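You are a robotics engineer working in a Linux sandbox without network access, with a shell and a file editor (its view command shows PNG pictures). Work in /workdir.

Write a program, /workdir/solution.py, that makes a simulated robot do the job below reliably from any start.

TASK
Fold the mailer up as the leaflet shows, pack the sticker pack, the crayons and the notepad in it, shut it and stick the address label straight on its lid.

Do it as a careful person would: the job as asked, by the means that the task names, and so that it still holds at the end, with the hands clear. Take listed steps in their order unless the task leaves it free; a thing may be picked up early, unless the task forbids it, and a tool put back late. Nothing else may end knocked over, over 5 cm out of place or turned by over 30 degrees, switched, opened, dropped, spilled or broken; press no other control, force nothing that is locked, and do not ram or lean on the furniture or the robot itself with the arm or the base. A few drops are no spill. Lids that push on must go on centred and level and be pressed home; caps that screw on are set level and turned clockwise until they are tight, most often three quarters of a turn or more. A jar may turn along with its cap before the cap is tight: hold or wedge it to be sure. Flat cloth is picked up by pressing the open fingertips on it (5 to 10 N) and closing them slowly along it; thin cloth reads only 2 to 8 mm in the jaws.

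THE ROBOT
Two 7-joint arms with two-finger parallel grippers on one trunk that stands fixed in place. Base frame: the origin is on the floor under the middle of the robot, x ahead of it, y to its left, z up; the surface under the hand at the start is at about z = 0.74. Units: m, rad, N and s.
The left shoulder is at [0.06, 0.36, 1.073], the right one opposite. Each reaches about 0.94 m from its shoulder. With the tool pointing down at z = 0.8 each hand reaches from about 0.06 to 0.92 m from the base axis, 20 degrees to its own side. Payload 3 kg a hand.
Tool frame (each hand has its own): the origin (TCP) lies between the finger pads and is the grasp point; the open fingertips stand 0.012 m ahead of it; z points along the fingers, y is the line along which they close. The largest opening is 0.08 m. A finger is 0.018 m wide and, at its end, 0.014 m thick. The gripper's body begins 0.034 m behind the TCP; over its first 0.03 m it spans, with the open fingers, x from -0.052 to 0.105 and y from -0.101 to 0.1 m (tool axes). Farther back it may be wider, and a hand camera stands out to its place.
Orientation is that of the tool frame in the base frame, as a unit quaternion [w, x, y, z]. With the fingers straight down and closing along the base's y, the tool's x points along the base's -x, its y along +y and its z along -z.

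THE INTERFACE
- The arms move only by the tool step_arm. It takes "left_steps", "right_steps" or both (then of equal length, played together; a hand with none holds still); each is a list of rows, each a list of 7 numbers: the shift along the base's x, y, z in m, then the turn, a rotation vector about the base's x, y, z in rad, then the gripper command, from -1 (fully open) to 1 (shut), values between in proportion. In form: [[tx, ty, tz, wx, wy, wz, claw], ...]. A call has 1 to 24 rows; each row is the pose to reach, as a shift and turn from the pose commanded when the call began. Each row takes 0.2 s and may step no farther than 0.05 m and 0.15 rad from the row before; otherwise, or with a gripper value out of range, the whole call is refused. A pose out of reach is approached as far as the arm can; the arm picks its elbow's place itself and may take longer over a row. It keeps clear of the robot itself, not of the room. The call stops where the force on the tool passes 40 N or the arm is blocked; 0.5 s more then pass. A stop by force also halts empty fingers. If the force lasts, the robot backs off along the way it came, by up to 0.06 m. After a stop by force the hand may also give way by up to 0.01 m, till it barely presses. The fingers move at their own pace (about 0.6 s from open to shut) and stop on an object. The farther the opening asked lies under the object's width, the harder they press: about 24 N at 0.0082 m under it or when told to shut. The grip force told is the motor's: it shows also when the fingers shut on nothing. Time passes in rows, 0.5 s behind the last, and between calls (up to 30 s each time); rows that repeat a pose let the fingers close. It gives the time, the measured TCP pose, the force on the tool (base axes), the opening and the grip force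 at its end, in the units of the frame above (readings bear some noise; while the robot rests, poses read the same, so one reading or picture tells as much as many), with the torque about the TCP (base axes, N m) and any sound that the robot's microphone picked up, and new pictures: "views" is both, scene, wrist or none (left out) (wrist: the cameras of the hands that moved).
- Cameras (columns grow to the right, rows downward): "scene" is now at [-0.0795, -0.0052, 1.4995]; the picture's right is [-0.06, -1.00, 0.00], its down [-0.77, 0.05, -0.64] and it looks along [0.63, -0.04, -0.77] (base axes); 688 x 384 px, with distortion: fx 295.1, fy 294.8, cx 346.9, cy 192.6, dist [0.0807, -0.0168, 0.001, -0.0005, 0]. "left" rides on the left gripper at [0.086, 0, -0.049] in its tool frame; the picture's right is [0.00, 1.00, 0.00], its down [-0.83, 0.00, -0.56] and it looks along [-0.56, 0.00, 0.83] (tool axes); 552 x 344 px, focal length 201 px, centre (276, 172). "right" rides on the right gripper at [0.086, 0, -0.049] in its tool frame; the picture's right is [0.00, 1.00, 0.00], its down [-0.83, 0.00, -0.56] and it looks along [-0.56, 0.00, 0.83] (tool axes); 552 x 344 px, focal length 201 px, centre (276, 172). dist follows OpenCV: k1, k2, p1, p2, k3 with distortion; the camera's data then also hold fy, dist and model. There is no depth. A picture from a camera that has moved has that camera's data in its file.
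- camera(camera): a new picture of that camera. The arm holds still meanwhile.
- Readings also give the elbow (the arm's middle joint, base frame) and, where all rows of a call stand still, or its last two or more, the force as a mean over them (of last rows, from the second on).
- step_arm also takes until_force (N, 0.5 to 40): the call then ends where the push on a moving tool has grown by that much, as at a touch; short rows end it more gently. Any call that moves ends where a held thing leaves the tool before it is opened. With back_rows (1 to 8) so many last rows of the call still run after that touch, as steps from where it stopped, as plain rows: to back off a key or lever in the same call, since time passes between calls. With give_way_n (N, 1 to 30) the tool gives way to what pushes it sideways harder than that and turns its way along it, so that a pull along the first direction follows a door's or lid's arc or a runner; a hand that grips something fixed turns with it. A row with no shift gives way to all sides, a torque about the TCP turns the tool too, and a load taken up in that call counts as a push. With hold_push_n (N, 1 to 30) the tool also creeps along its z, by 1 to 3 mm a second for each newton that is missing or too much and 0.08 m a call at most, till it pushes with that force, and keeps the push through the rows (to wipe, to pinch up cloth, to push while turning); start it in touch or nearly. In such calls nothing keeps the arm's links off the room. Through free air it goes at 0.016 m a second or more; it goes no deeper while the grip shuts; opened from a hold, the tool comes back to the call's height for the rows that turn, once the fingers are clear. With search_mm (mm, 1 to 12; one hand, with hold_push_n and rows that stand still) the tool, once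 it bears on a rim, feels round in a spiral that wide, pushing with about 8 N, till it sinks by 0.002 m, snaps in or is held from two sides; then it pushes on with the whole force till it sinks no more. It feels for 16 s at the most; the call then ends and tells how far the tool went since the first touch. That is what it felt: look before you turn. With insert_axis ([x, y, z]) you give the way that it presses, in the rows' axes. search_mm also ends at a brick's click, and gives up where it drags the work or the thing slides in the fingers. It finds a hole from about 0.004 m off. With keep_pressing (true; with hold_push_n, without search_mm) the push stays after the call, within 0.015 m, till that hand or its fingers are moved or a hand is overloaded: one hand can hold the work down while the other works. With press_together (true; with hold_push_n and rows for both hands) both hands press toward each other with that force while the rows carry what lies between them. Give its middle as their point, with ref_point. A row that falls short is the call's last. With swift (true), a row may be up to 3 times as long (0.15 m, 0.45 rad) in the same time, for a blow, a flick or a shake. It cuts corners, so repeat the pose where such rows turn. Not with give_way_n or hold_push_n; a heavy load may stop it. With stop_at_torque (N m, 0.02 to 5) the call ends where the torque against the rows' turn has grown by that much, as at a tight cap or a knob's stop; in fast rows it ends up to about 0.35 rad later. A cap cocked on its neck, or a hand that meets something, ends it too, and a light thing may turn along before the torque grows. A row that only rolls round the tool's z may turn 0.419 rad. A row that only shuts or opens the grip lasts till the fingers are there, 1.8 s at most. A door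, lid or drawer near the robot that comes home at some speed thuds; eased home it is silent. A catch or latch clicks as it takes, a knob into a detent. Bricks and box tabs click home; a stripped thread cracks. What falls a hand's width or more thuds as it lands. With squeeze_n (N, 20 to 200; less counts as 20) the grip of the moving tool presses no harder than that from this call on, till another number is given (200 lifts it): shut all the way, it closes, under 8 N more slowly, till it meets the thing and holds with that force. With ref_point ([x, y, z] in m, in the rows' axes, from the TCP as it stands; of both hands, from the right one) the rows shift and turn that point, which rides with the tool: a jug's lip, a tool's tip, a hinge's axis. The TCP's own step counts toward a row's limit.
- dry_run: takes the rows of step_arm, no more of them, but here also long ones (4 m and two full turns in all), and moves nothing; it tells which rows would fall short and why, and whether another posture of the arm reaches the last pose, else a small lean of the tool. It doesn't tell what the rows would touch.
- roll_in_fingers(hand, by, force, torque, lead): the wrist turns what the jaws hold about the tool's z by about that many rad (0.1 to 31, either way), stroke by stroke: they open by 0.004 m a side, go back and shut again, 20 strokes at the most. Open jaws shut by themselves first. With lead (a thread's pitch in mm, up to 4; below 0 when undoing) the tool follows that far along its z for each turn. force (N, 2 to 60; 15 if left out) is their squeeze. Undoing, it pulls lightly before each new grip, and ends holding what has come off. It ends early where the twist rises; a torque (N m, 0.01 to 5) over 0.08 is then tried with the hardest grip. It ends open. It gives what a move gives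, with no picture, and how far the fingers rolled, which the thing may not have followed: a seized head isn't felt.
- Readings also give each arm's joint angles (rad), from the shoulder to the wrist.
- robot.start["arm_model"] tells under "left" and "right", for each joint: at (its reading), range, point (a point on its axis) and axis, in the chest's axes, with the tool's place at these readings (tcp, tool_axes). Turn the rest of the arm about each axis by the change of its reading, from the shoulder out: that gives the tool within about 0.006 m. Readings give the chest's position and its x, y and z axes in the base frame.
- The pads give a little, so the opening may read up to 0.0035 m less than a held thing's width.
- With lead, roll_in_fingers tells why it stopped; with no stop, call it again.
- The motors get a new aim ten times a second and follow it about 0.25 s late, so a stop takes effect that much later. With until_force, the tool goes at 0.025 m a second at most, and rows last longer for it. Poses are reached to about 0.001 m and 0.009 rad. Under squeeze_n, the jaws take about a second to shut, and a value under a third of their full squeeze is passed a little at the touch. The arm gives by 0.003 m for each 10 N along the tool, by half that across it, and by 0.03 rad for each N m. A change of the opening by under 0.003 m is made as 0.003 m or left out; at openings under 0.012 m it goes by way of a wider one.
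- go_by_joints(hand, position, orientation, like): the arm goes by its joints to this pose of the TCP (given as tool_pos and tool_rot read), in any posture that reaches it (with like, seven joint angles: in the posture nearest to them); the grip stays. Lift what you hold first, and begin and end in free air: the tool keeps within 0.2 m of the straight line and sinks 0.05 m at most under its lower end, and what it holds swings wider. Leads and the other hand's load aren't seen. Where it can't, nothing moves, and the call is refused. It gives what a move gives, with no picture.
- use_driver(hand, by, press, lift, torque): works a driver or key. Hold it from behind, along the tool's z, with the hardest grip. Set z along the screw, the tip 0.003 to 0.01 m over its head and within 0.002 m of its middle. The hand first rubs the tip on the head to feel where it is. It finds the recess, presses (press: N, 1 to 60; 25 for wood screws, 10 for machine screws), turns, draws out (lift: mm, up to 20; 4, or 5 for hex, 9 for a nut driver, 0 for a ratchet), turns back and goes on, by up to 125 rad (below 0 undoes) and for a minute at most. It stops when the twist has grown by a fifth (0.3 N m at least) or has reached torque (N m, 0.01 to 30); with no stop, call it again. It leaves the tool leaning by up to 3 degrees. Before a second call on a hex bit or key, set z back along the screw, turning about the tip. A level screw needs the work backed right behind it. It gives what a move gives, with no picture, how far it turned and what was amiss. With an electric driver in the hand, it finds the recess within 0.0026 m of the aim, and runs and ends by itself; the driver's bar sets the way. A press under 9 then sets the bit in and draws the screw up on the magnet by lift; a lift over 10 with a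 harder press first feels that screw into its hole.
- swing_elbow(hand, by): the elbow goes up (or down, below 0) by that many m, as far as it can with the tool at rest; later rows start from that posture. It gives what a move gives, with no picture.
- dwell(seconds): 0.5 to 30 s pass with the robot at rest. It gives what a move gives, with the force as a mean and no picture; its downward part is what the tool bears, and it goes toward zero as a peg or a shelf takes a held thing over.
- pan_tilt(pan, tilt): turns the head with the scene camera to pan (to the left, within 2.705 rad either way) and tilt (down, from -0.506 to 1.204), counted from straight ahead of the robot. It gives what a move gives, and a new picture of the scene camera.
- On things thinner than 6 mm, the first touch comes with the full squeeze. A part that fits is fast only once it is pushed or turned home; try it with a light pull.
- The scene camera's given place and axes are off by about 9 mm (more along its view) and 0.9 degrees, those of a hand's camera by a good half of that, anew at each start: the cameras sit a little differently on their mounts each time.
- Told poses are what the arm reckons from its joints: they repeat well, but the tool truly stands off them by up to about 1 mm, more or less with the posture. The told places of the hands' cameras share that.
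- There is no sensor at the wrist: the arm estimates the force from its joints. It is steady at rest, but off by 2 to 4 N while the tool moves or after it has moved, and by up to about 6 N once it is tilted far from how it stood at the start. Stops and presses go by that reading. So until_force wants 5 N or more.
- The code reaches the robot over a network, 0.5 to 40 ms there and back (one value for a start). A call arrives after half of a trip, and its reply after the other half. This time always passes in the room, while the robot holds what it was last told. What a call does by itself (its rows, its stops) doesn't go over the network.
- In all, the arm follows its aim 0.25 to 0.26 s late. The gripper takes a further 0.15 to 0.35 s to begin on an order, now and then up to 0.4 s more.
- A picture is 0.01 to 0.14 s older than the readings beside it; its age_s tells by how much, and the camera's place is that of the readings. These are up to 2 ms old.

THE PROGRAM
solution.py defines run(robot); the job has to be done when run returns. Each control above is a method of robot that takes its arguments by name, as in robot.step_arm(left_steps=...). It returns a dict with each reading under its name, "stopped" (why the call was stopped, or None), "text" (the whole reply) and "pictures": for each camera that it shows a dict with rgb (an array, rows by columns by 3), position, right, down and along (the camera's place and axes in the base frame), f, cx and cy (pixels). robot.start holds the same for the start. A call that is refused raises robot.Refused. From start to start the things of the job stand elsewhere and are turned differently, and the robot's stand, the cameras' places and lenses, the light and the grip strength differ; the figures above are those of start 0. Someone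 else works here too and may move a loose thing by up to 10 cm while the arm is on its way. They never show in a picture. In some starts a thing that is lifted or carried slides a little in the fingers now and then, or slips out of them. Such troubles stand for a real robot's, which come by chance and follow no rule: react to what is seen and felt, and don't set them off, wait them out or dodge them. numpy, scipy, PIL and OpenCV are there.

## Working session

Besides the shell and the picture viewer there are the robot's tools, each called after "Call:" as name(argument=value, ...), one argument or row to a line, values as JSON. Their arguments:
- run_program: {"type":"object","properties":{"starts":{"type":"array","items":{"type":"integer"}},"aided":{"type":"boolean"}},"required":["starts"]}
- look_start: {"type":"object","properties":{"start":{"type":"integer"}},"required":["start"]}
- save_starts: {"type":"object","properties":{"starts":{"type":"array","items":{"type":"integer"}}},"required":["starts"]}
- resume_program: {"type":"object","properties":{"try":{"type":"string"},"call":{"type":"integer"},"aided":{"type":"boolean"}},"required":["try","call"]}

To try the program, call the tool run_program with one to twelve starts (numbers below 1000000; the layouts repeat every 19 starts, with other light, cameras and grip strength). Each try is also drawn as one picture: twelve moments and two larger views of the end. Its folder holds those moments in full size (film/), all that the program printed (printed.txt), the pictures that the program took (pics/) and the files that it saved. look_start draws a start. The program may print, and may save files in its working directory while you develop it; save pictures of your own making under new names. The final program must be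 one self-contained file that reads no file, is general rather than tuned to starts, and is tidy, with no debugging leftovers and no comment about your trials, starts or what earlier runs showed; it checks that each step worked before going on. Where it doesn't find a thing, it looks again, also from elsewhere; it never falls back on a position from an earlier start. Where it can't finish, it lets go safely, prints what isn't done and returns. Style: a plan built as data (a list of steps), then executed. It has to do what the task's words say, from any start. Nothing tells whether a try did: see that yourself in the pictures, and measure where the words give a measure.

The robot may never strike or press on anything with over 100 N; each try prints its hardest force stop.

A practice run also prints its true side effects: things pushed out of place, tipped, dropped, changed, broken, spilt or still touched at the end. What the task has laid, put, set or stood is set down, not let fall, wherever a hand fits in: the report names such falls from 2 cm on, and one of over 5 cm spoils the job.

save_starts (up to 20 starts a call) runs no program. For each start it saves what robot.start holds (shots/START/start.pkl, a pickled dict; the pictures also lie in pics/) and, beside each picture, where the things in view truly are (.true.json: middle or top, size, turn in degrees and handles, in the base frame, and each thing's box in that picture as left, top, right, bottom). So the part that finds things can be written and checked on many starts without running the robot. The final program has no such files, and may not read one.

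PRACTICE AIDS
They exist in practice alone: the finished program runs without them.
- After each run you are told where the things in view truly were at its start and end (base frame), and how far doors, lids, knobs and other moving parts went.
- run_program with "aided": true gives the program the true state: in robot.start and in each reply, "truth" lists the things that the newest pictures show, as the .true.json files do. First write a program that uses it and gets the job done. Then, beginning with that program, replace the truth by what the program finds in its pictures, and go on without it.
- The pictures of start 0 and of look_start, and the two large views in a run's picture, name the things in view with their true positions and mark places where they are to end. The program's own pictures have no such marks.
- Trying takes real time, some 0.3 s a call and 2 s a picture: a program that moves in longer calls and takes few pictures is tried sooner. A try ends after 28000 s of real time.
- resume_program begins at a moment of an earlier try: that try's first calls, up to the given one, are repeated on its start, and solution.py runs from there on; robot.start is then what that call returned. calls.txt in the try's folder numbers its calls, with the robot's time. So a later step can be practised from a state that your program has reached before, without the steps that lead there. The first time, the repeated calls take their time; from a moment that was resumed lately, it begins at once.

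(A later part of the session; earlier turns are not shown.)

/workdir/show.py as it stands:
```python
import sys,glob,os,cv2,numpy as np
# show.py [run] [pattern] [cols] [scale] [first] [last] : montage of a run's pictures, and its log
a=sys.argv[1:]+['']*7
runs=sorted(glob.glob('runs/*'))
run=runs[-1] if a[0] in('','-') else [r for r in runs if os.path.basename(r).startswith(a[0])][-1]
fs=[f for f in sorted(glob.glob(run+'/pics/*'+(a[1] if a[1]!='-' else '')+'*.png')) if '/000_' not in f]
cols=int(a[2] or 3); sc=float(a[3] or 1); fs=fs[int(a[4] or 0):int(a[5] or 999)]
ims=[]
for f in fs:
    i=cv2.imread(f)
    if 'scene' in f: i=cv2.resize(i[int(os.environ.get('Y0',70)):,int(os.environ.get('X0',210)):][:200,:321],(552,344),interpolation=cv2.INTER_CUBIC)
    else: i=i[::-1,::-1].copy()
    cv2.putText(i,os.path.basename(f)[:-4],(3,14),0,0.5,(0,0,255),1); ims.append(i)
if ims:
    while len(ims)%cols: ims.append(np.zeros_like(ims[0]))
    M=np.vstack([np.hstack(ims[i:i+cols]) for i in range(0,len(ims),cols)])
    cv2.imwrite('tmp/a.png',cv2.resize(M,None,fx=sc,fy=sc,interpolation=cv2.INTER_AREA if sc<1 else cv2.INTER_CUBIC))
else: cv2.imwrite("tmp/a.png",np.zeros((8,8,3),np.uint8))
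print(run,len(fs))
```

```bash
cd /workdir && ls && cat dev.py && cat solution.py && cat rr.sh
```

```text
__pycache__
dev.py
edge_probe.py
model.py
pics
rr.sh
runs
shots
show.py
solution.py
src
start0
tmp
tools_montage.py
viz.py
import numpy as np, json, os, pickle
from scipy.spatial.transform import Rotation as Rot
HANDS=('left','right')
def q2R(q): return Rot.from_quat([q[1],q[2],q[3],q[0]]).as_matrix()
def unit(v): v=np.array(v,float); return v/np.linalg.norm(v)
def frame(z, y):
    z=unit(z); y=np.array(y,float); y=unit(y-z*(y@z))
    return np.column_stack([np.cross(y,z),y,z])
def rot(axis,deg): return Rot.from_rotvec(unit(axis)*np.radians(deg)).as_matrix()
def grip(w): return 1-2*w/80
DOWN=np.array([[-1.,0,0],[0,1,0],[0,0,-1]])
def split(R):
    z=R[:,2]; ax=np.cross([0,0,-1],z); n=np.linalg.norm(ax)
    tilt=ax/n*np.arctan2(n,-z[2]) if n>1e-9 else np.zeros(3)
    T=Rot.from_rotvec(-tilt).as_matrix()@R@DOWN.T
    psi=(np.degrees(np.arctan2(T[1,0],T[0,0]))+100)%360-100
    return tilt,psi
def join(tilt,psi): return Rot.from_rotvec(tilt).as_matrix()@rot([0,0,1],psi)@DOWN
def blend(R0,R1,t):
    (a,p),(b,q)=split(R0),split(R1)
    if np.linalg.norm(Rot.from_matrix(R1@R0.T).as_rotvec())<0.5: q=p+(q-p+180)%360-180
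    return join(a+(b-a)*t,p+(q-p)*t)
def turn_between(R0,R1):
    Rs=[blend(R0,R1,t) for t in np.linspace(0,1,9)]
    return 8*max(np.linalg.norm(Rot.from_matrix(b@a.T).as_rotvec()) for a,b in zip(Rs,Rs[1:]))
class Bot:
    def __init__(s, robot):
        s.r=robot; s.last=robot.start
        s.p={h:np.array(robot.start[h+'_tool_pos']) for h in HANDS}
        s.R={h:q2R(robot.start[h+'_tool_rot']) for h in HANDS}
        s.g={h:(-1 if robot.start[h+'_opening']>0.075 else 1 if robot.start[h+'_opening']<0.006 else grip(1000*robot.start[h+"_opening"])) for h in HANDS}
        s.o=np.zeros(3); s.M=np.eye(3); s.n=0
        s.logf=open('log.txt','w'); s.watch=[]
    def log(s,*a): print(*a,file=s.logf,flush=True)
    def set_frame(s,o,yaw): s.o=np.array(o,float); s.M=rot([0,0,1],yaw)
    def W(s,p): return s.o+s.M@(np.array(p,float)/1000)
    def L(s,p): return s.M.T@(np.array(p,float)-s.o)*1000
    def sync(s,h):
        s.p[h]=np.array(s.last[h+'_tool_pos']); s.R[h]=q2R(s.last[h+'_tool_rot'])
    def tip(s,h): return s.L(np.array(s.last[h+'_tool_pos'])+q2R(s.last[h+'_tool_rot'])[:,2]*0.012)
    def force(s,h): return s.M.T@np.array(s.last[h+'_wrist_force'])
    def state(s):
        f=lambda v:','.join(f'{x:.1f}' for x in v)
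        return ' | '.join(f"{h[0]} {f(s.tip(h))} F {f(s.force(h))} o{s.last[h+'_opening']*1000:.0f}" for h in HANDS)
    def pose(s,tip,z,y,off=(0,0,12)):
        """tip (mm, work frame): the place of tool point off."""
        R=s.M@frame(z,y); return s.W(tip)-R@np.array(off)/1000,R
    def poseR(s,tip,R,off=(0,0,12)):
        R=s.M@R; return s.W(tip)-R@np.array(off)/1000,R
    def path(s,paths,step=0.04,turn=0.12,hold=0,tag='',**k):
        """paths: hand -> list of (p,R[,g]) of equal length"""
        rows={h:[] for h in paths}; cur={h:(s.p[h],s.R[h],s.g[h]) for h in paths}
        for i in range(len(next(iter(paths.values())))):
            n=1; seg={}
            for h in paths:
                w=paths[h][i]; p0,R0,g0=cur[h]
                d=w[0]-p0; r=w[1]; g=w[2] if len(w)>2 else g0
                n=max(n,int(np.ceil(np.linalg.norm(d)/step)),int(np.ceil(turn_between(R0,r)/turn)))
                seg[h]=(p0,R0,d,r,g); cur[h]=(w[0],w[1],g)
            for h,(p0,R0,d,r,g) in seg.items():
                rows[h]+=[(p0+d*j/n,blend(R0,r,j/n),g) for j in range(1,n+1)]
        for h in rows: rows[h]+=[rows[h][-1]]*hold
        N=len(next(iter(rows.values())))
        views=k.pop('views',None)
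        for a in range(0,N,24):
            arg={}
            for h in rows:
                arg[h+'_steps']=[[*map(float,p-s.p[h]),*map(float,Rot.from_matrix(R@s.R[h].T).as_rotvec()),float(g)] for p,R,g in rows[h][a:a+24]]
            if views and a+24>=N: arg['views']=views
            prev=s.last; s.last=s.r.step_arm(**arg,**k); s.n+=1
            for h in rows: s.p[h],s.R[h],s.g[h]=rows[h][a:a+24][-1]
            t=s.last['text']; extra=[l for l in t.split('\n') if not l.startswith(('time','left_','right_','chest','head pan','stopped','stops so far')) and 'joints allow' not in l]
            s.log(s.n,tag,f"t={s.last['time']}",s.state(),(s.last['stopped'] or '').split(';')[0].replace('the force on the tool changed by as much as was asked','touch').replace('stopped in ',''),' '.join(extra)[:300])
            if 'out of reach' in t: raise SystemExit('out of reach')
            if s.last['stopped'] and 'limit' in s.last['stopped']: s.log('     elbows',prev['left_elbow'],s.last['left_elbow'],prev['right_elbow'],s.last['right_elbow'])
            if s.last['stopped'] or 'hold_push_n' in k:
                for h in rows: s.sync(h)
                if s.last['stopped']: break
        return s.last
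    def go(s,h,pose,g=None,**k):
        return s.path({h:[tuple(pose)+((g,) if g is not None else ())]},**k)
    def shift(s,h,d,g=None,**k):
        return s.go(h,(s.p[h]+s.M@np.array(d,float)/1000,s.R[h]),g,**k)
    def look(s,cam='scene',tag=''):
        r=s.r.camera(camera=cam); s.n+=1; s.truth(r,tag); return r
    def truth(s,r,tag=''):
        T=r.get('truth') or []
        if isinstance(T,dict): T=T.get('things',T)
        o=[]
        for t in T:
            if 'now' in t and abs(t['now'])>0.9: o.append(f"{''.join(w[0] for w in t['name'].split()[1:]).upper()}={t['now']:.1f}")
            elif t['name']=='mailer': o.append(f"mailer {np.round(s.L(t['centre']))} yaw {t['yaw']} tilt {t['tilt']}")
            if t['name'] in s.watch: o.append(f"[{t['name'][7:]} {np.round(s.L(t['centre']))}]")
        s.log('   truth',tag,' '.join(o))
    def things(s,cam='scene',tag=''):
        r=s.look(cam,tag); T=r.get('truth') or []
        return {t['name']:t for t in T}
    def refit(s,cam='scene',tag=''):
        T=s.things(cam,tag)
        if 'mailer' in T:
            c=T['mailer']['centre']; s.set_frame([c[0],c[1],0.74],T['mailer']['yaw'])
        return T
import sys; sys.path.insert(0,'/workdir')
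from dev import *
def run(robot):
    b=Bot(robot)
    for h in HANDS:
        for sg in (1,-1):
            rows=[[0,0,0,0,0,float(np.radians((sg*a+180)%360-180)),-1] for a in range(15,285,15)]
            r=robot.dry_run(**{h+'_steps':rows})
            b.log(h,sg,r['text'][:420].replace('\n',' '))
    b.path({'left':[(np.array([0.5,0.15,0.9]),DOWN)],'right':[(np.array([0.5,-0.15,0.9]),DOWN)]})
    r=robot.dry_run(right_steps=[[0,0.01*i,0,0,0,0,-1] for i in range(1,20)]); b.log(r.keys(),r['text'][:600])
    r=robot.dry_run(right_steps=[[0,0.005*i,0,0,0,0,-1] for i in range(1,20)],left_steps=[[0,-0.005*i,0,0,0,0,-1] for i in range(1,20)]); b.log(r['text'][:600])
    b.log(b.last['text'])
#!/bin/bash
# rr.sh pattern cols scale logskip
cd /workdir; python3 show.py - "${1:--}" ${2:-3} ${3:-0.8} ${5:-0} ${6:-999}; tail -n +${4:-1} $(ls -d runs/* | tail -1)/log.txt; date +%T
```

```bash
cd /workdir && cat model.py && cat viz.py
```

```text
"""Offline stand-in for the robot: kinematics and clearances only."""
import numpy as np, pickle
from scipy.spatial.transform import Rotation as Rot
START=pickle.load(open('/workdir/shots/0/start.pkl','rb'))
CH=np.array([0,0,1.073])
def rodr(a,t):
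    K=np.array([[0,-a[2],a[1]],[a[2],0,-a[0]],[-a[1],a[0],0]]); return np.eye(3)+np.sin(t)*K+(1-np.cos(t))*K@K
class Arm:
    def __init__(s,h):
        m=START['arm_model'][h]; s.h=h
        s.q0=np.array(m['at']); s.lim=np.array(m['range']); s.P=np.array(m['point'])+CH
        s.A=np.array(m['axis']); s.A/=np.linalg.norm(s.A,axis=1)[:,None]
        s.t=np.array(m['tcp'])+CH; s.T=Rot.from_matrix(np.array(m['tool_axes']).T).as_matrix(); s.q=s.q0.copy()
    def fk(s,q):
        R=np.eye(3); d=np.zeros(3); P=[];A=[]
        for i in range(7):
            p=R@s.P[i]+d; a=R@s.A[i]; P.append(p);A.append(a)
            Q=rodr(a,q[i]-s.q0[i]); R=Q@R; d=Q@(d-p)+p
        return R@s.t+d,R@s.T,np.array(P),np.array(A)
    def ik(s,p,R,q=None,n=40):
        q=(s.q if q is None else q).copy()
        for it in range(n):
            t,T,P,A=s.fk(q); e=np.r_[p-t,0.3*Rot.from_matrix(R@T.T).as_rotvec()]
            J=np.vstack([np.cross(A,t-P).T,0.3*A.T])
            lo=q-s.lim[:,0]; hi=s.lim[:,1]-q
            push=np.clip(0.25-lo,0,1)-np.clip(0.25-hi,0,1)
            if np.linalg.norm(e)<2e-4 and it>=3: break
            w=np.ones(7)
            for k in range(3):
                Jw=J*w; Ji=Jw.T@np.linalg.inv(Jw@Jw.T+1e-5*np.eye(6))
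                dq=w*(Ji@e)+(w*((np.eye(7)-Ji@Jw)@(push*0.4)) if it<6 else 0)
                bad=((q+dq<s.lim[:,0])|(q+dq>s.lim[:,1]))&(w>0)&(np.minimum(lo,hi)<1e-3)
                if not bad.any(): break
                w[bad]=0
            m=np.abs(dq).max()
            q=np.clip(q+dq*min(1,0.25/max(m,1e-9)),s.lim[:,0],s.lim[:,1])
        t,T,P,A=s.fk(q)
        return q,np.linalg.norm(np.r_[p-t,0.3*Rot.from_matrix(R@T.T).as_rotvec()])
    def capsules(s):
        t,T,P,A=s.fk(s.q); z=T[:,2]; tip=t+0.012*z
        y5=A[5]*(1 if s.h=='right' else -1); w=P[4]; f=A[4]*np.sign(A[4]@(w-P[3]))
        e5=w-0.384*f; j7=tip-0.219*z
        return [('upper',P[0],P[2],.075),('elbow',P[3]-.06*A[3],P[3]+.06*A[3],.062),('fore',e5,w-.22*f,.062),
                ('bar',w-.2*f+.04*y5,w+.09*y5,.04),('cap',w+.07*y5,w,.05),('l6',w,j7,.048),('j7',tip-.19*z,tip-.258*z,.045),('l7',tip-.155*z,tip-.16*z,.05)]
def hand_boxes(w):
    """(name, centre, half) in the tool frame, m"""
    B=[('slab',(0,0,-46),(20,102,12)),('slab',(0,0,-88),(30,102,30)),('box',(-40,0,-73),(12,17,23)),('cam',(97,0,-73),(18,15,20)),('strut',(42,0,-98),(14,6,8)),('strut',(68,0,-86),(14,6,8))]
    for g in (1,-1): B+=[('finger',(0,g*(w/2+7),2),(9,7,10)),('finger',(0,g*(w/2+12),-21),(9,12,13))]
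    return [(n,np.array(c)/1000,np.array(h)/1000) for n,c,h in B]
def box_points(c,h):
    g=[np.linspace(-a,a,max(2,int(2*a/0.012)+1)) for a in h]
    P=np.stack(np.meshgrid(*g,indexing='ij'),-1).reshape(-1,3); return c+P[(np.abs(np.abs(P)-h)<1e-9).sum(1)>=1]
_cache={}
def hand_points(w):
    k=int(round(w/4))*4
    if k not in _cache:
        L=[(n,box_points(c,h)) for n,c,h in hand_boxes(k)]
        _cache[k]=(np.vstack([p for n,p in L]),np.concatenate([[n]*len(p) for n,p in L]))
    return _cache[k]
def sd_box(P,c,h):
    d=np.abs(P-c)-h; return np.linalg.norm(np.maximum(d,0),axis=-1)+np.minimum(d.max(-1),0)
def sd_cap(P,a,b,r):
    u=b-a; t=np.clip((P-a)@u/(u@u),0,1); return np.linalg.norm(P-a-t[:,None]*u,axis=1)-r
class Fake:
    class Refused(Exception): pass
    def __init__(s,start=0,obstacles=()):
        st=pickle.load(open(f'/workdir/shots/{start}/start.pkl','rb')); s.start=st
        s.arm={h:Arm(h) for h in ('left','right')}; s.w={h:80 for h in s.arm}; s.p={};s.R={}
        for h,a in s.arm.items():
            a.q=np.array(st[h+'_joint angles']); s.p[h],s.R[h]=a.fk(a.q)[:2]
        s.obst=list(obstacles)+[('stand',np.array([-.03,0,.64]),np.eye(3),np.array([.2,.6,.1]))]
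        s.t=0; s.worst={}; s.tag=''; s.extra=None; s.trace=[]
    def cloud(s,h):
        P,n=hand_points(s.w[h]); P=P@s.R[h].T+s.p[h]; r=np.zeros(len(P)); caps=s.arm[h].capsules()
        C=np.vstack([np.linspace(a,b,6) for _,a,b,_ in caps])
        return np.vstack([P,C]),np.r_[r,np.repeat([c[3] for c in caps],6)],np.r_[n,np.repeat([c[0] for c in caps],6)],caps
    def note(s,kind,v,what):
        k=(s.tag,kind)
        if k not in s.worst or v<s.worst[k][0]: s.worst[k]=(v,what)
    def check(s,moved):
        C={h:s.cloud(h) for h in s.arm}
        P,r,n,_=C['left']; Q=(P-s.p['right'])@s.R['right']
        for name,d in [(m,sd_box(Q,c,h)) for m,c,h in hand_boxes(s.w['right'])]+[(m,sd_cap(P,a,b,q)) for m,a,b,q in C['right'][3]]:
            i=np.argmin(d-r); s.note('arms',1000*(d-r)[i],f'{n[i]}/{name}')
        for h in moved:
            P,r,n,_=C[h]; body=n!='finger'
            on=P[:,0]>s.edge; z=np.where(on&body,P[:,2]-r-.74,1); i=np.argmin(z); s.note('table',1000*z[i],f'{h[0]} {n[i]}')
            for name,c,R,half in s.obst+(s.extra() if s.extra else []):
                d=sd_box((P-c)@R,0,half)-r
                if name.startswith('m '): d=np.where(body,d,1)
                if name=='stand': d=np.where((n=='upper'),1,d)
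                i=np.argmin(d); s.note('mailer' if name.startswith('m ') else 'room',1000*d[i],f'{h[0]} {n[i]}/{name}')
    edge=0.24
    def reply(s):
        r={'stopped':None,'text':'','time':round(s.t,1),'pictures':{}}
        for h in s.arm:
            r[h+'_tool_pos']=s.p[h].copy(); r[h+'_tool_rot']=np.roll(Rot.from_matrix(s.R[h]).as_quat(),1)
            r[h+'_wrist_force']=np.zeros(3); r[h+'_opening']=s.w[h]/1000; r[h+'_joint angles']=s.arm[h].q.copy(); r[h+'_elbow']=s.arm[h].fk(s.arm[h].q)[2][3]
        return r
    def step_arm(s,left_steps=None,right_steps=None,**k):
        rows={h:r for h,r in (('left',left_steps),('right',right_steps)) if r}; base={h:(s.p[h],s.R[h]) for h in rows}
        for i in range(len(next(iter(rows.values())))):
            change=False
            for h,r in rows.items():
                if i and r[i]==r[i-1]: continue
                change=True
                s.p[h]=base[h][0]+r[i][:3]; s.R[h]=Rot.from_rotvec(r[i][3:6]).as_matrix()@base[h][1]; s.w[h]=(1-r[i][6])*40
                a=s.arm[h]; a.q,e=a.ik(s.p[h],s.R[h]); m=np.minimum(a.q-a.lim[:,0],a.lim[:,1]-a.q)
                s.note('reach',np.degrees(m.min()) if e<1e-3 else -1000*e,f'{h[0]} j{m.argmin()+1}')
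            if change: s.check(rows)
            s.t+=.2
        s.t+=.5; return s.reply()
    def go_by_joints(s,hand,position,orientation,like=None):
        a=s.arm[hand]; p=np.array(position); R=Rot.from_quat(np.roll(orientation,-1)).as_matrix()
        q,e=a.ik(p,R,np.array(like),200); q0=a.q.copy()
        for t in np.linspace(0,1,8)[1:]:
            a.q=q0+(q-q0)*t; s.p[hand],s.R[hand]=a.fk(a.q)[:2]; s.check([hand])
        s.p[hand],s.R[hand]=p,R; s.t+=3; return s.reply()
    def dwell(s,seconds): s.t+=seconds; return s.reply()
    def report(s,limits=dict(reach=3,arms=15,table=6,room=10,mailer=3),everything=False):
        out=[]
        for tag in dict.fromkeys(k[0] for k in s.worst):
            L=[f'{k[1]} {v[0]:.0f} ({v[1]})' for k,v in s.worst.items() if k[0]==tag and (everything or v[0]<limits[k[1]])]
            if L: out.append(f'{tag}: '+', '.join(L))
        return out
import cv2, json, numpy as np
def loadpic(base):
    c=json.load(open(base+'.json')); c={k:(np.array(v) if isinstance(v,list) else v) for k,v in c.items()}
    c['rgb']=cv2.imread(base+'.png')[:,:,::-1].copy(); return c
def project(c,P):
    d=np.asarray(P,float)-c['position']; z=d@c['along']; x=d@c['right']/z; y=d@c['down']/z
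    if 'dist' in c:
        k1,k2,p1,p2,k3=c['dist']; r=x*x+y*y; g=1+k1*r+k2*r*r+k3*r**3
        x,y=x*g+2*p1*x*y+p2*(r+2*x*x), y*g+p1*(r+2*y*y)+2*p2*x*y
    return np.stack([c['cx']+c['f']*x, c['cy']+c.get('fy',c['f'])*y],-1)
def rectify(c,o,yaw,xr,yr,res,z):
    xs=np.arange(xr[0],xr[1],res); ys=np.arange(yr[1],yr[0],-res)
    X,Y=np.meshgrid(xs,ys); ca,sa=np.cos(yaw),np.sin(yaw)
    P=np.stack([o[0]+ca*X-sa*Y,o[1]+sa*X+ca*Y,np.full_like(X,z)],-1)
    uv=project(c,P).astype(np.float32)
    return cv2.remap(c['rgb'],uv[...,0],uv[...,1],cv2.INTER_CUBIC)
def ray(c,uv):
    uv=np.asarray(uv,float); x=(uv[...,0]-c['cx'])/c['f']; y=(uv[...,1]-c['cy'])/c.get('fy',c['f'])
    if 'dist' in c:
        k1,k2,p1,p2,k3=c['dist']; x0,y0=x,y
        for _ in range(8):
            r=x*x+y*y; g=1+k1*r+k2*r*r+k3*r**3
            x,y=(x0-2*p1*x*y-p2*(r+2*x*x))/g,(y0-p1*(r+2*y*y)-2*p2*x*y)/g
    return x[...,None]*c['right']+y[...,None]*c['down']+c['along']
def back(c,uv,z):
    d=ray(c,uv); return c['position']+d*((z-c['position'][2])/d[...,2])[...,None]
```

View /workdir/start0/pics/000_scene.png

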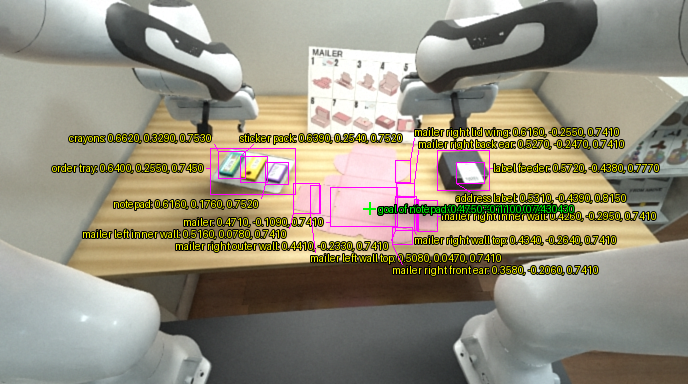

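```bash
cd /workdir && ls runs runs/025_start0; for r in 023 025; do f=$(ls runs/${r}_start0/*.py 2>/dev/null | head -1); echo "== $f"; [ -n "$f" ] && cat $f; done; ls tmp | head -50; cat show.py
```

```text
runs:
002_start0
003_start0
004_start0
005_start0
006_start0
007_start0
008_start0
009_start0
010_start0
011_start0
012_start0
013_start0
014_start0
015_start0
016_start0
017_start0
018_start0
019_start0
020_start0
021_start0
022_start0
023_start0
024_start0
025_start0
026_start0

runs/025_start0:
calls.txt
film
film.png
log.txt
pics
printed.txt
solution.py
== runs/023_start0/solution.py
import sys; sys.path.insert(0,'/workdir')
from dev import *
def run(robot):
    b=Bot(robot)
    b.set_frame([0.366,-0.061,0.74],-91)
    h='right'
    q=np.sqrt(.5)
    def push(ang,gap=0):
        a=np.radians(ang); d=np.array([0,-np.cos(a),np.sin(a)]); n=np.array([0,-np.sin(a),-np.cos(a)])
        H=np.array([20,-57,1.5])+(1.5+gap)*n
        l=np.radians(np.interp(ang,[0,20,110,150],[30,43,45,25]))
        z=np.array([0,np.sin(l),-np.cos(l)])
        p=H+58*d+10*z if ang<45 else H+46*d
        return b.pose(p,z,[1,0,0],off=(9 if ang<=90+np.degrees(l)+45 and ang<180-np.degrees(l) else -9,0,12))+(1,)
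    hold=lambda z,y=15: b.pose([-25,y,z],[0,-q,-q],[-1,0,0],off=(-9,0,12))+(1,)
    p=push(-1,2)
    b.path({h:[(p[0]+[-0.015,0,0.04],p[1]),(p[0]+[-0.015,0,0],p[1]),p]},hold=1)
    b.path({'left':[hold(60),hold(8)]},hold=1)
    b.path({'left':[hold(-3)]},step=0.003,hold=2,tag='press')
    last=0
    for a,back,wait in ((145,55,0),(160,70,0),(160,70,10),(160,75,30),(160,75,60)):
        b.path({h:[push(x) for x in np.linspace(last,a,14)]},step=0.012,hold=4,tag=f'fold {a}')
        while wait: w=min(wait,30); robot.dwell(seconds=w); wait-=w
        b.look('left')
        b.path({h:[push(x,2) for x in np.linspace(a,back,8)]},step=0.02,hold=4,tag=f'back {back}')
        b.look('left'); last=back
    robot.dwell(seconds=30)
    b.look('left')
    b.path({h:[b.pose([60,-110,100],[0,0,-1],[1,0,0])]})
    b.path({'left':[hold(80)]})
    b.path({'left':[b.pose([-200,60,150],[0,0,-1],[-1,0,0])]})
    b.refit()
    def pinch(ang,w,s=44):
        a=np.radians(ang); d=np.array([0,-np.cos(a),np.sin(a)])
        return b.pose(np.array([35,-59,1.5])+s*d,-d,[0,-np.sin(a),-np.cos(a)],off=(0,0,0))+(grip(w),)
    b.path({h:[pinch(90,40,100),pinch(90,40)]},hold=1)
    b.path({h:[pinch(90,0)]},hold=4)
    for a in (75,60,52):
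        b.path({h:[pinch(a,0)]},turn=0.05,hold=2,tag=f'tip {a}')
        b.look()
    b.path({h:[pinch(90,0)]},turn=0.05,hold=2)
    b.path({h:[pinch(90,40)]},hold=4)
    b.look()
== runs/025_start0/solution.py
import sys; sys.path.insert(0,'/workdir')
from dev import *
def run(robot):
    b=Bot(robot); b.watch=['mailer tuck flap','mailer lid']
    b.set_frame([0.366,-0.061,0.74],-91)
    q=np.sqrt(.5)
    A=lambda x,y,z: b.pose([x,y,z],[0,0,-1],[1,0,0])+(1,)
    B=lambda x,y,z: b.pose([x,y,z],[q,0,-q],[0,-1,0],off=(9,0,12))+(1,)
    b.path({'right':[A(30,-115,60),A(30,-115,8)],'left':[B(-110,255,100),B(-110,250,30)]},hold=1)
    b.path({'right':[A(30,-115,-3.5)]},step=0.003,hold=2,tag='seesaw')
    b.look('left')
    b.path({'left':[B(-66,250,30)]},step=0.01,hold=1)
    b.path({'right':[A(30,-115,20)]},step=0.004)
    b.look('left')
    H=lambda x,y,z: b.pose([x,y,z],[-q*.7,0,-1],[0,1,0],off=(-9,0,12))+(1,)
    hold=lambda x,y,z: b.pose([x,y,z],[0,0,-1],[0,-1,0])+(1,)
    b.path({'right':[hold(40,-40,60),hold(40,-40,8)]},hold=1)
    b.path({'right':[hold(40,-40,-2)]},step=0.003,hold=2,tag='press')
    def P(a,r=190):
        a=np.radians(a); return B(-66,59+r*np.cos(a)+8*np.sin(a),1.5+r*np.sin(a)-8*np.cos(a))
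    last=8
    for a in (20,40,60,80,95):
        b.path({'left':[P(x) for x in np.linspace(last,a,5)]},step=0.02,hold=2,tag=f'lift {a}'); last=a
        b.look()
    b.path({'left':[P(x) for x in np.linspace(95,15,8)]},step=0.03,hold=2,tag='back')
    b.look()
a.png
b.png
m1.png
m2.png
import sys,glob,os,cv2,numpy as np
# show.py [run] [pattern] [cols] [scale] [first] [last] : montage of a run's pictures, and its log
a=sys.argv[1:]+['']*7
runs=sorted(glob.glob('runs/*'))
run=runs[-1] if a[0] in('','-') else [r for r in runs if os.path.basename(r).startswith(a[0])][-1]
fs=[f for f in sorted(glob.glob(run+'/pics/*'+(a[1] if a[1]!='-' else '')+'*.png')) if '/000_' not in f]
cols=int(a[2] or 3); sc=float(a[3] or 1); fs=fs[int(a[4] or 0):int(a[5] or 999)]
ims=[]
for f in fs:
    i=cv2.imread(f)
    if 'scene' in f: i=cv2.resize(i[int(os.environ.get('Y0',70)):,int(os.environ.get('X0',210)):][:200,:321],(552,344),interpolation=cv2.INTER_CUBIC)
    else: i=i[::-1,::-1].copy()
    cv2.putText(i,os.path.basename(f)[:-4],(3,14),0,0.5,(0,0,255),1); ims.append(i)
if ims:
    while len(ims)%cols: ims.append(np.zeros_like(ims[0]))
    M=np.vstack([np.hstack(ims[i:i+cols]) for i in range(0,len(ims),cols)])
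    cv2.imwrite('tmp/a.png',cv2.resize(M,None,fx=sc,fy=sc,interpolation=cv2.INTER_AREA if sc<1 else cv2.INTER_CUBIC))
else: cv2.imwrite("tmp/a.png",np.zeros((8,8,3),np.uint8))
print(run,len(fs))
```

```bash
cd /workdir && cut -c1-170 runs/021_start0/log.txt | head -30; echo; cut -c1-170 runs/025_start0/log.txt | head -40; python3 -c "
import json
for t in json.load(open('shots/0/pics/000_scene.true.json'))['things']: print({k:v for k,v in t.items() if k!='box'})
" 2>&1 | cut -c1-260 | head -18; ls shots/0 shots/0/pics
```

```text
1  t=77.3 l -20.7,-23.9,23.7 F 1.7,-1.2,-1.9 o0 | r 33.2,-87.7,39.0 F 0.5,3.4,-0.3 o0  
2  t=78.6 l -21.4,16.7,9.2 F 0.6,-1.3,2.5 o0 | r 33.1,-87.6,39.0 F 0.7,3.4,-0.2 o0  
3 press t=80.3 l -21.4,16.7,8.8 F -5.9,-6.8,29.7 o0 | r 33.1,-87.9,39.1 F 0.7,3.6,-0.4 o0  
4  t=81.3 l -21.4,16.8,8.8 F -5.9,-6.8,29.6 o0 | r 34.9,-95.9,30.4 F 1.5,3.5,0.9 o0  
5 fold 125 t=84.6 l -21.3,16.8,8.8 F -5.4,-6.4,29.2 o0 | r 35.2,-41.5,34.7 F 2.3,-2.5,1.4 o0  
   truth  mailer [1. 1. 1.] yaw -90.0 tilt 0 FW=121.4 LWT=0.4 RWT=0.4
7 back 55 t=113.0 l -20.6,17.4,8.8 F -4.7,-5.6,29.3 o0 | r 34.8,-94.8,31.0 F 2.5,2.3,-0.2 o0  
   truth  mailer [1. 2. 1.] yaw -90.0 tilt 0 FW=71.8 LWT=0.4 RWT=0.4
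9 fold 140 t=116.6 l -20.3,18.3,8.7 F -3.2,-3.6,28.5 o0 | r 35.2,-19.5,39.1 F 1.2,-3.8,-2.0 o0  
   truth  mailer [1. 3. 1.] yaw -89.0 tilt 0 FW=135.5 RFE=-2.3 LFE=-2.3 RWT=0.4 LWT=0.4
11 back 60 t=119.7 l -20.3,18.4,8.7 F -3.3,-3.7,28.9 o0 | r 35.0,-91.5,33.3 F 1.0,1.0,0.3 o0  
   truth  mailer [2. 3. 1.] yaw -89.0 tilt 0 FW=76.3 RFE=-1.3 LFE=-1.3 LWT=0.4 RWT=0.4
13 fold 155 t=122.5 l -19.9,20.6,9.5 F -0.2,-1.1,0.5 o5 | r 34.8,-18.7,35.3 F 1.4,1.9,3.9 o0 row 12 (left hand): the force on the tool passed its limit at 40 N (the readi
     elbows [0.299, 0.2069, 1.2349] [0.2989, 0.2081, 1.2349] [-0.1179, -0.136, 1.2289] [-0.033, -0.0889, 1.2299]
   truth  mailer [2. 7. 1.] yaw -88.0 tilt 0 FW=135.8 RFE=-2.6 LOW=0.3 ROW=0.3 LFE=-2.6 LBE=0.4 RWT=0.3 LWT=0.4
15 back 70 t=125.7 l -19.6,20.6,9.3 F 0.2,-1.4,1.2 o0 | r 35.7,-84.7,36.4 F 2.2,1.2,-0.3 o0  
   truth  mailer [3. 9. 1.] yaw -87.0 tilt 0 FW=78.0 RFE=-1.0 LOW=0.6 LBE=0.5 LFE=-1.0 LWT=0.3 ROW=0.3
17 fold 168 t=129.4 l -19.8,20.7,9.3 F 1.0,-0.5,1.1 o0 | r 35.4,-8.7,19.1 F 0.9,0.8,5.6 o0  
   truth  mailer [ 1. 38.  1.] yaw -83.0 tilt 0 FW=126.3 RFE=-1.0 LFE=-1.0 LBE=0.5 LWT=0.3
19 back 75 t=132.6 l -19.7,20.6,9.3 F 1.0,-0.5,0.2 o0 | r 35.2,-80.3,37.6 F 2.1,2.0,1.1 o0  
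   truth  mailer [ 0. 44.  1.] yaw -82.0 tilt 0 FW=78.0 LFE=-1.0 RFE=-1.0 LWT=0.3 LBE=0.5
21 fold 178 t=136.3 l -19.8,20.9,9.4 F 0.4,0.5,0.1 o0 | r 35.4,-7.5,9.7 F 1.7,-0.0,0.8 o0  
   truth  mailer [-2. 56.  1.] yaw -79.0 tilt 0 FW=88.3 RFE=-1.0 LFE=-1.0 LWT=0.3 LBE=0.5
23 back 80 t=139.4 l -19.8,20.6,9.3 F 0.6,-0.9,0.8 o0 | r 35.6,-77.1,38.9 F 1.2,1.0,-0.4 o0  
   truth  mailer [-2. 57.  1.] yaw -79.0 tilt 0 FW=78.0 LFE=-1.0 LWT=0.3 RFE=-1.0 LBE=0.5
   truth  mailer [-2. 57.  1.] yaw -79.0 tilt 0 FW=77.9 LFE=-1.0 LWT=0.3 RFE=-1.0 LBE=0.5
26  t=162.0 l -19.8,20.7,9.3 F 0.2,-1.3,0.2 o0 | r 60.5,-110.5,98.7 F 0.9,0.9,-1.1 o0  
27  t=163.2 l -19.8,20.3,90.8 F 1.0,-0.7,-1.2 o0 | r 60.3,-110.0,98.9 F 1.0,0.9,-1.1 o0  
   truth  mailer [-2. 57.  2.] yaw -79.0 tilt 0 FW=77.9 LFE=-1.0 RFE=-1.0 LWT=0.3 LBE=0.5

1  t=31.9 l -116.9,249.5,23.4 F -1.0,1.7,-1.2 o0 | r 29.9,-114.7,7.4 F -0.1,1.2,-0.4 o0  
2 seesaw t=33.7 l -116.4,249.1,23.5 F -0.7,1.8,-0.7 o0 | r 29.5,-114.7,-2.8 F 1.2,1.6,2.9 o0  
   truth  mailer [ 0. -1. 13.] yaw -91.0 tilt 8 FW=-3.7 [tuck flap [ -2. 254.  46.]] [lid [ -2. 172.  35.]]
4  t=35.4 l -72.2,249.3,23.3 F -0.2,0.9,0.0 o0 | r 29.4,-115.2,-3.0 F 0.3,0.6,2.8 o0  
5  t=37.1 l -72.5,249.5,23.2 F -0.3,0.9,-0.2 o0 | r 29.9,-114.8,19.9 F 1.6,0.5,-0.4 o0  
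   truth  mailer [ 2. -2. 12.] yaw -92.0 tilt 8 FW=-1.3 [tuck flap [  5. 253.  44.]] [lid [  4. 171.  34.]]
7  t=41.0 l -72.7,249.5,23.3 F -1.0,0.3,-0.9 o0 | r 39.8,-40.4,8.0 F 0.8,0.9,-0.7 o0  
8 press t=42.8 l -72.4,249.2,23.2 F -1.2,-0.2,-1.8 o0 | r 39.8,-39.8,3.4 F 2.9,-1.0,14.3 o0  
9 lift 20 t=44.7 l -72.4,238.9,52.0 F -0.6,-0.4,-3.3 o0 | r 39.9,-39.6,3.6 F 3.1,-0.6,15.2 o0  
   truth  mailer [ 3. -2.  2.] yaw -93.0 tilt 1 FW=1.3 [tuck flap [ 10. 242.  73.]] L=9.6 [lid [  8. 166.  40.]] BW=13.5
11 lift 40 t=46.6 l -72.6,208.8,110.2 F -1.2,-1.0,-3.4 o0 | r 39.9,-39.3,3.9 F 4.4,1.2,16.9 o0  
   truth  mailer [ 3. -1.  3.] yaw -93.0 tilt 2 FW=1.8 [tuck flap [ 10. 205. 136.]] L=11.2 [lid [  8. 147.  77.]] BW=32.2
13 lift 60 t=48.6 l -72.5,160.3,155.4 F 1.0,1.0,-3.7 o0 | r 39.9,-39.2,3.8 F 3.8,1.4,15.9 o0  
   truth  mailer [ 4. -1.  2.] yaw -93.0 tilt 1 FW=1.4 [tuck flap [  9. 148. 179.]] L=10.6 [lid [  8. 114. 103.]] BW=54.7
15 lift 80 t=50.5 l -72.4,99.2,180.3 F 1.2,1.8,-1.7 o0 | r 39.8,-39.1,3.6 F 3.6,2.0,15.6 o0  
   truth  mailer [ 4. -1.  1.] yaw -93.0 tilt 0 FW=1.4 [tuck flap [  8.  82. 198.]] BW=76.2 L=9.7 [lid [  7.  76. 115.]]
17 lift 95 t=52.4 l -75.0,51.8,185.3 F -4.1,5.8,-0.8 o0 | r 39.4,-40.3,4.3 F 3.4,-3.3,18.0 o0  
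   truth  mailer [ 2. -3.  4.] yaw -92.0 tilt 2 FW=1.5 TF=2.1 [tuck flap [  3.  33. 199.]] BW=79.5 L=21.8 [lid [  4.  52. 118.]]
19 back t=56.4 l -73.1,243.4,36.7 F -0.5,-0.0,-1.7 o0 | r 39.3,-40.2,3.4 F 2.6,0.0,14.9 o0  
   truth  mailer [ 3. -3.  1.] yaw -92.0 tilt 0 FW=1.4 LLW=-1.6 TF=1.3 [tuck flap [  7. 239.  78.]] L=4.3 [lid [  6. 164.  44.]] BW=19.4
{'name': 'mailer', 'centre': [0.471, -0.109, 0.741], 'size': [0.196, 0.118, 0.003], 'yaw': -103.0, 'tilt': 0, 'foot_top_z': [0.74, 0.743]}
{'name': 'sticker pack', 'centre': [0.639, 0.254, 0.752], 'size': [0.1, 0.05, 0.017], 'yaw': -17.0, 'tilt': 0, 'foot_top_z': [0.744, 0.761]}
{'name': 'mailer inside', 'top': [0.475, -0.11, 0.743], 'size': [0.152, 0.091], 'yaw': -103.0}
{'name': 'crayons', 'centre': [0.662, 0.329, 0.753], 'size': [0.098, 0.046, 0.018], 'yaw': -15.0, 'tilt': 0, 'foot_top_z': [0.744, 0.762]}
{'name': 'notepad', 'centre': [0.616, 0.176, 0.752], 'size': [0.076, 0.05, 0.016], 'yaw': -18.0, 'tilt': 0, 'foot_top_z': [0.744, 0.76]}
{'name': 'address label', 'centre': [0.531, -0.439, 0.815], 'size': [0.06, 0.085, 0.0], 'yaw': -89.0, 'tilt': 0, 'foot_top_z': [0.815, 0.815]}
{'name': 'order tray', 'centre': [0.64, 0.255, 0.745], 'size': [0.16, 0.24, 0.01], 'yaw': -17.0, 'tilt': 0, 'foot_top_z': [0.74, 0.75]}
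{'name': 'mailer left inner wall', 'centre': [0.516, 0.078, 0.741], 'handles': [[0.52, 0.098, 0.741]], 'moves': 'turns', 'axis': [0.97, -0.23, 0.0], 'pivot': [0.509, 0.05, 0.741], 'now': 0.0, 'shut_open': [90.0, 0.0]}
{'name': 'mailer right wall top', 'centre': [0.434, -0.264, 0.741], 'moves': 'turns', 'axis': [-0.97, 0.23, 0.0], 'pivot': [0.434, -0.261, 0.741], 'now': 0.0, 'shut_open': [90.0, 0.0]}
{'name': 'mailer right outer wall', 'centre': [0.441, -0.233, 0.741], 'moves': 'turns', 'axis': [-0.97, 0.23, 0.0], 'pivot': [0.448, -0.204, 0.741], 'now': -0.0, 'shut_open': [90.0, 0.0]}
{'name': 'mailer right back ear', 'centre': [0.527, -0.247, 0.741], 'handles': [[0.518, -0.266, 0.741]], 'moves': 'turns', 'axis': [-0.97, 0.23, 0.0], 'pivot': [0.535, -0.222, 0.741], 'now': 0.0, 'shut_open': [90.0, 0.0]}
{'name': 'mailer right inner wall', 'centre': [0.426, -0.295, 0.741], 'handles': [[0.421, -0.315, 0.741]], 'moves': 'turns', 'axis': [-0.97, 0.23, 0.0], 'pivot': [0.433, -0.267, 0.741], 'now': 0.0, 'shut_open': [90.0, 0.0]}
{'name': 'mailer left wall top', 'centre': [0.508, 0.047, 0.741], 'moves': 'turns', 'axis': [0.97, -0.23, 0.0], 'pivot': [0.507, 0.043, 0.741], 'now': 0.0, 'shut_open': [90.0, 0.0]}
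{'name': 'mailer right front ear', 'centre': [0.358, -0.206, 0.741], 'handles': [[0.357, -0.227, 0.741]], 'moves': 'turns', 'axis': [-0.97, 0.23, 0.0], 'pivot': [0.362, -0.18, 0.741], 'now': -0.0, 'shut_open': [90.0, 0.0]}
{'name': 'mailer right lid wing', 'centre': [0.616, -0.255, 0.741], 'handles': [[0.624, -0.277, 0.741]], 'moves': 'turns', 'axis': [-0.97, 0.23, 0.0], 'pivot': [0.619, -0.234, 0.741], 'now': 0.0, 'shut_open': [90.0, 0.0]}
{'name': 'label feeder', 'centre': [0.572, -0.438, 0.777], 'size': [0.12, 0.118, 0.075], 'yaw': -89.0, 'tilt': 0, 'foot_top_z': [0.74, 0.815]}
shots/0:
pics
start.pkl

shots/0/pics:
000_left.json
000_left.png
000_left.true.json
000_right.json
000_right.png
000_right.true.json
000_scene.json
000_scene.png
000_scene.true.json
```

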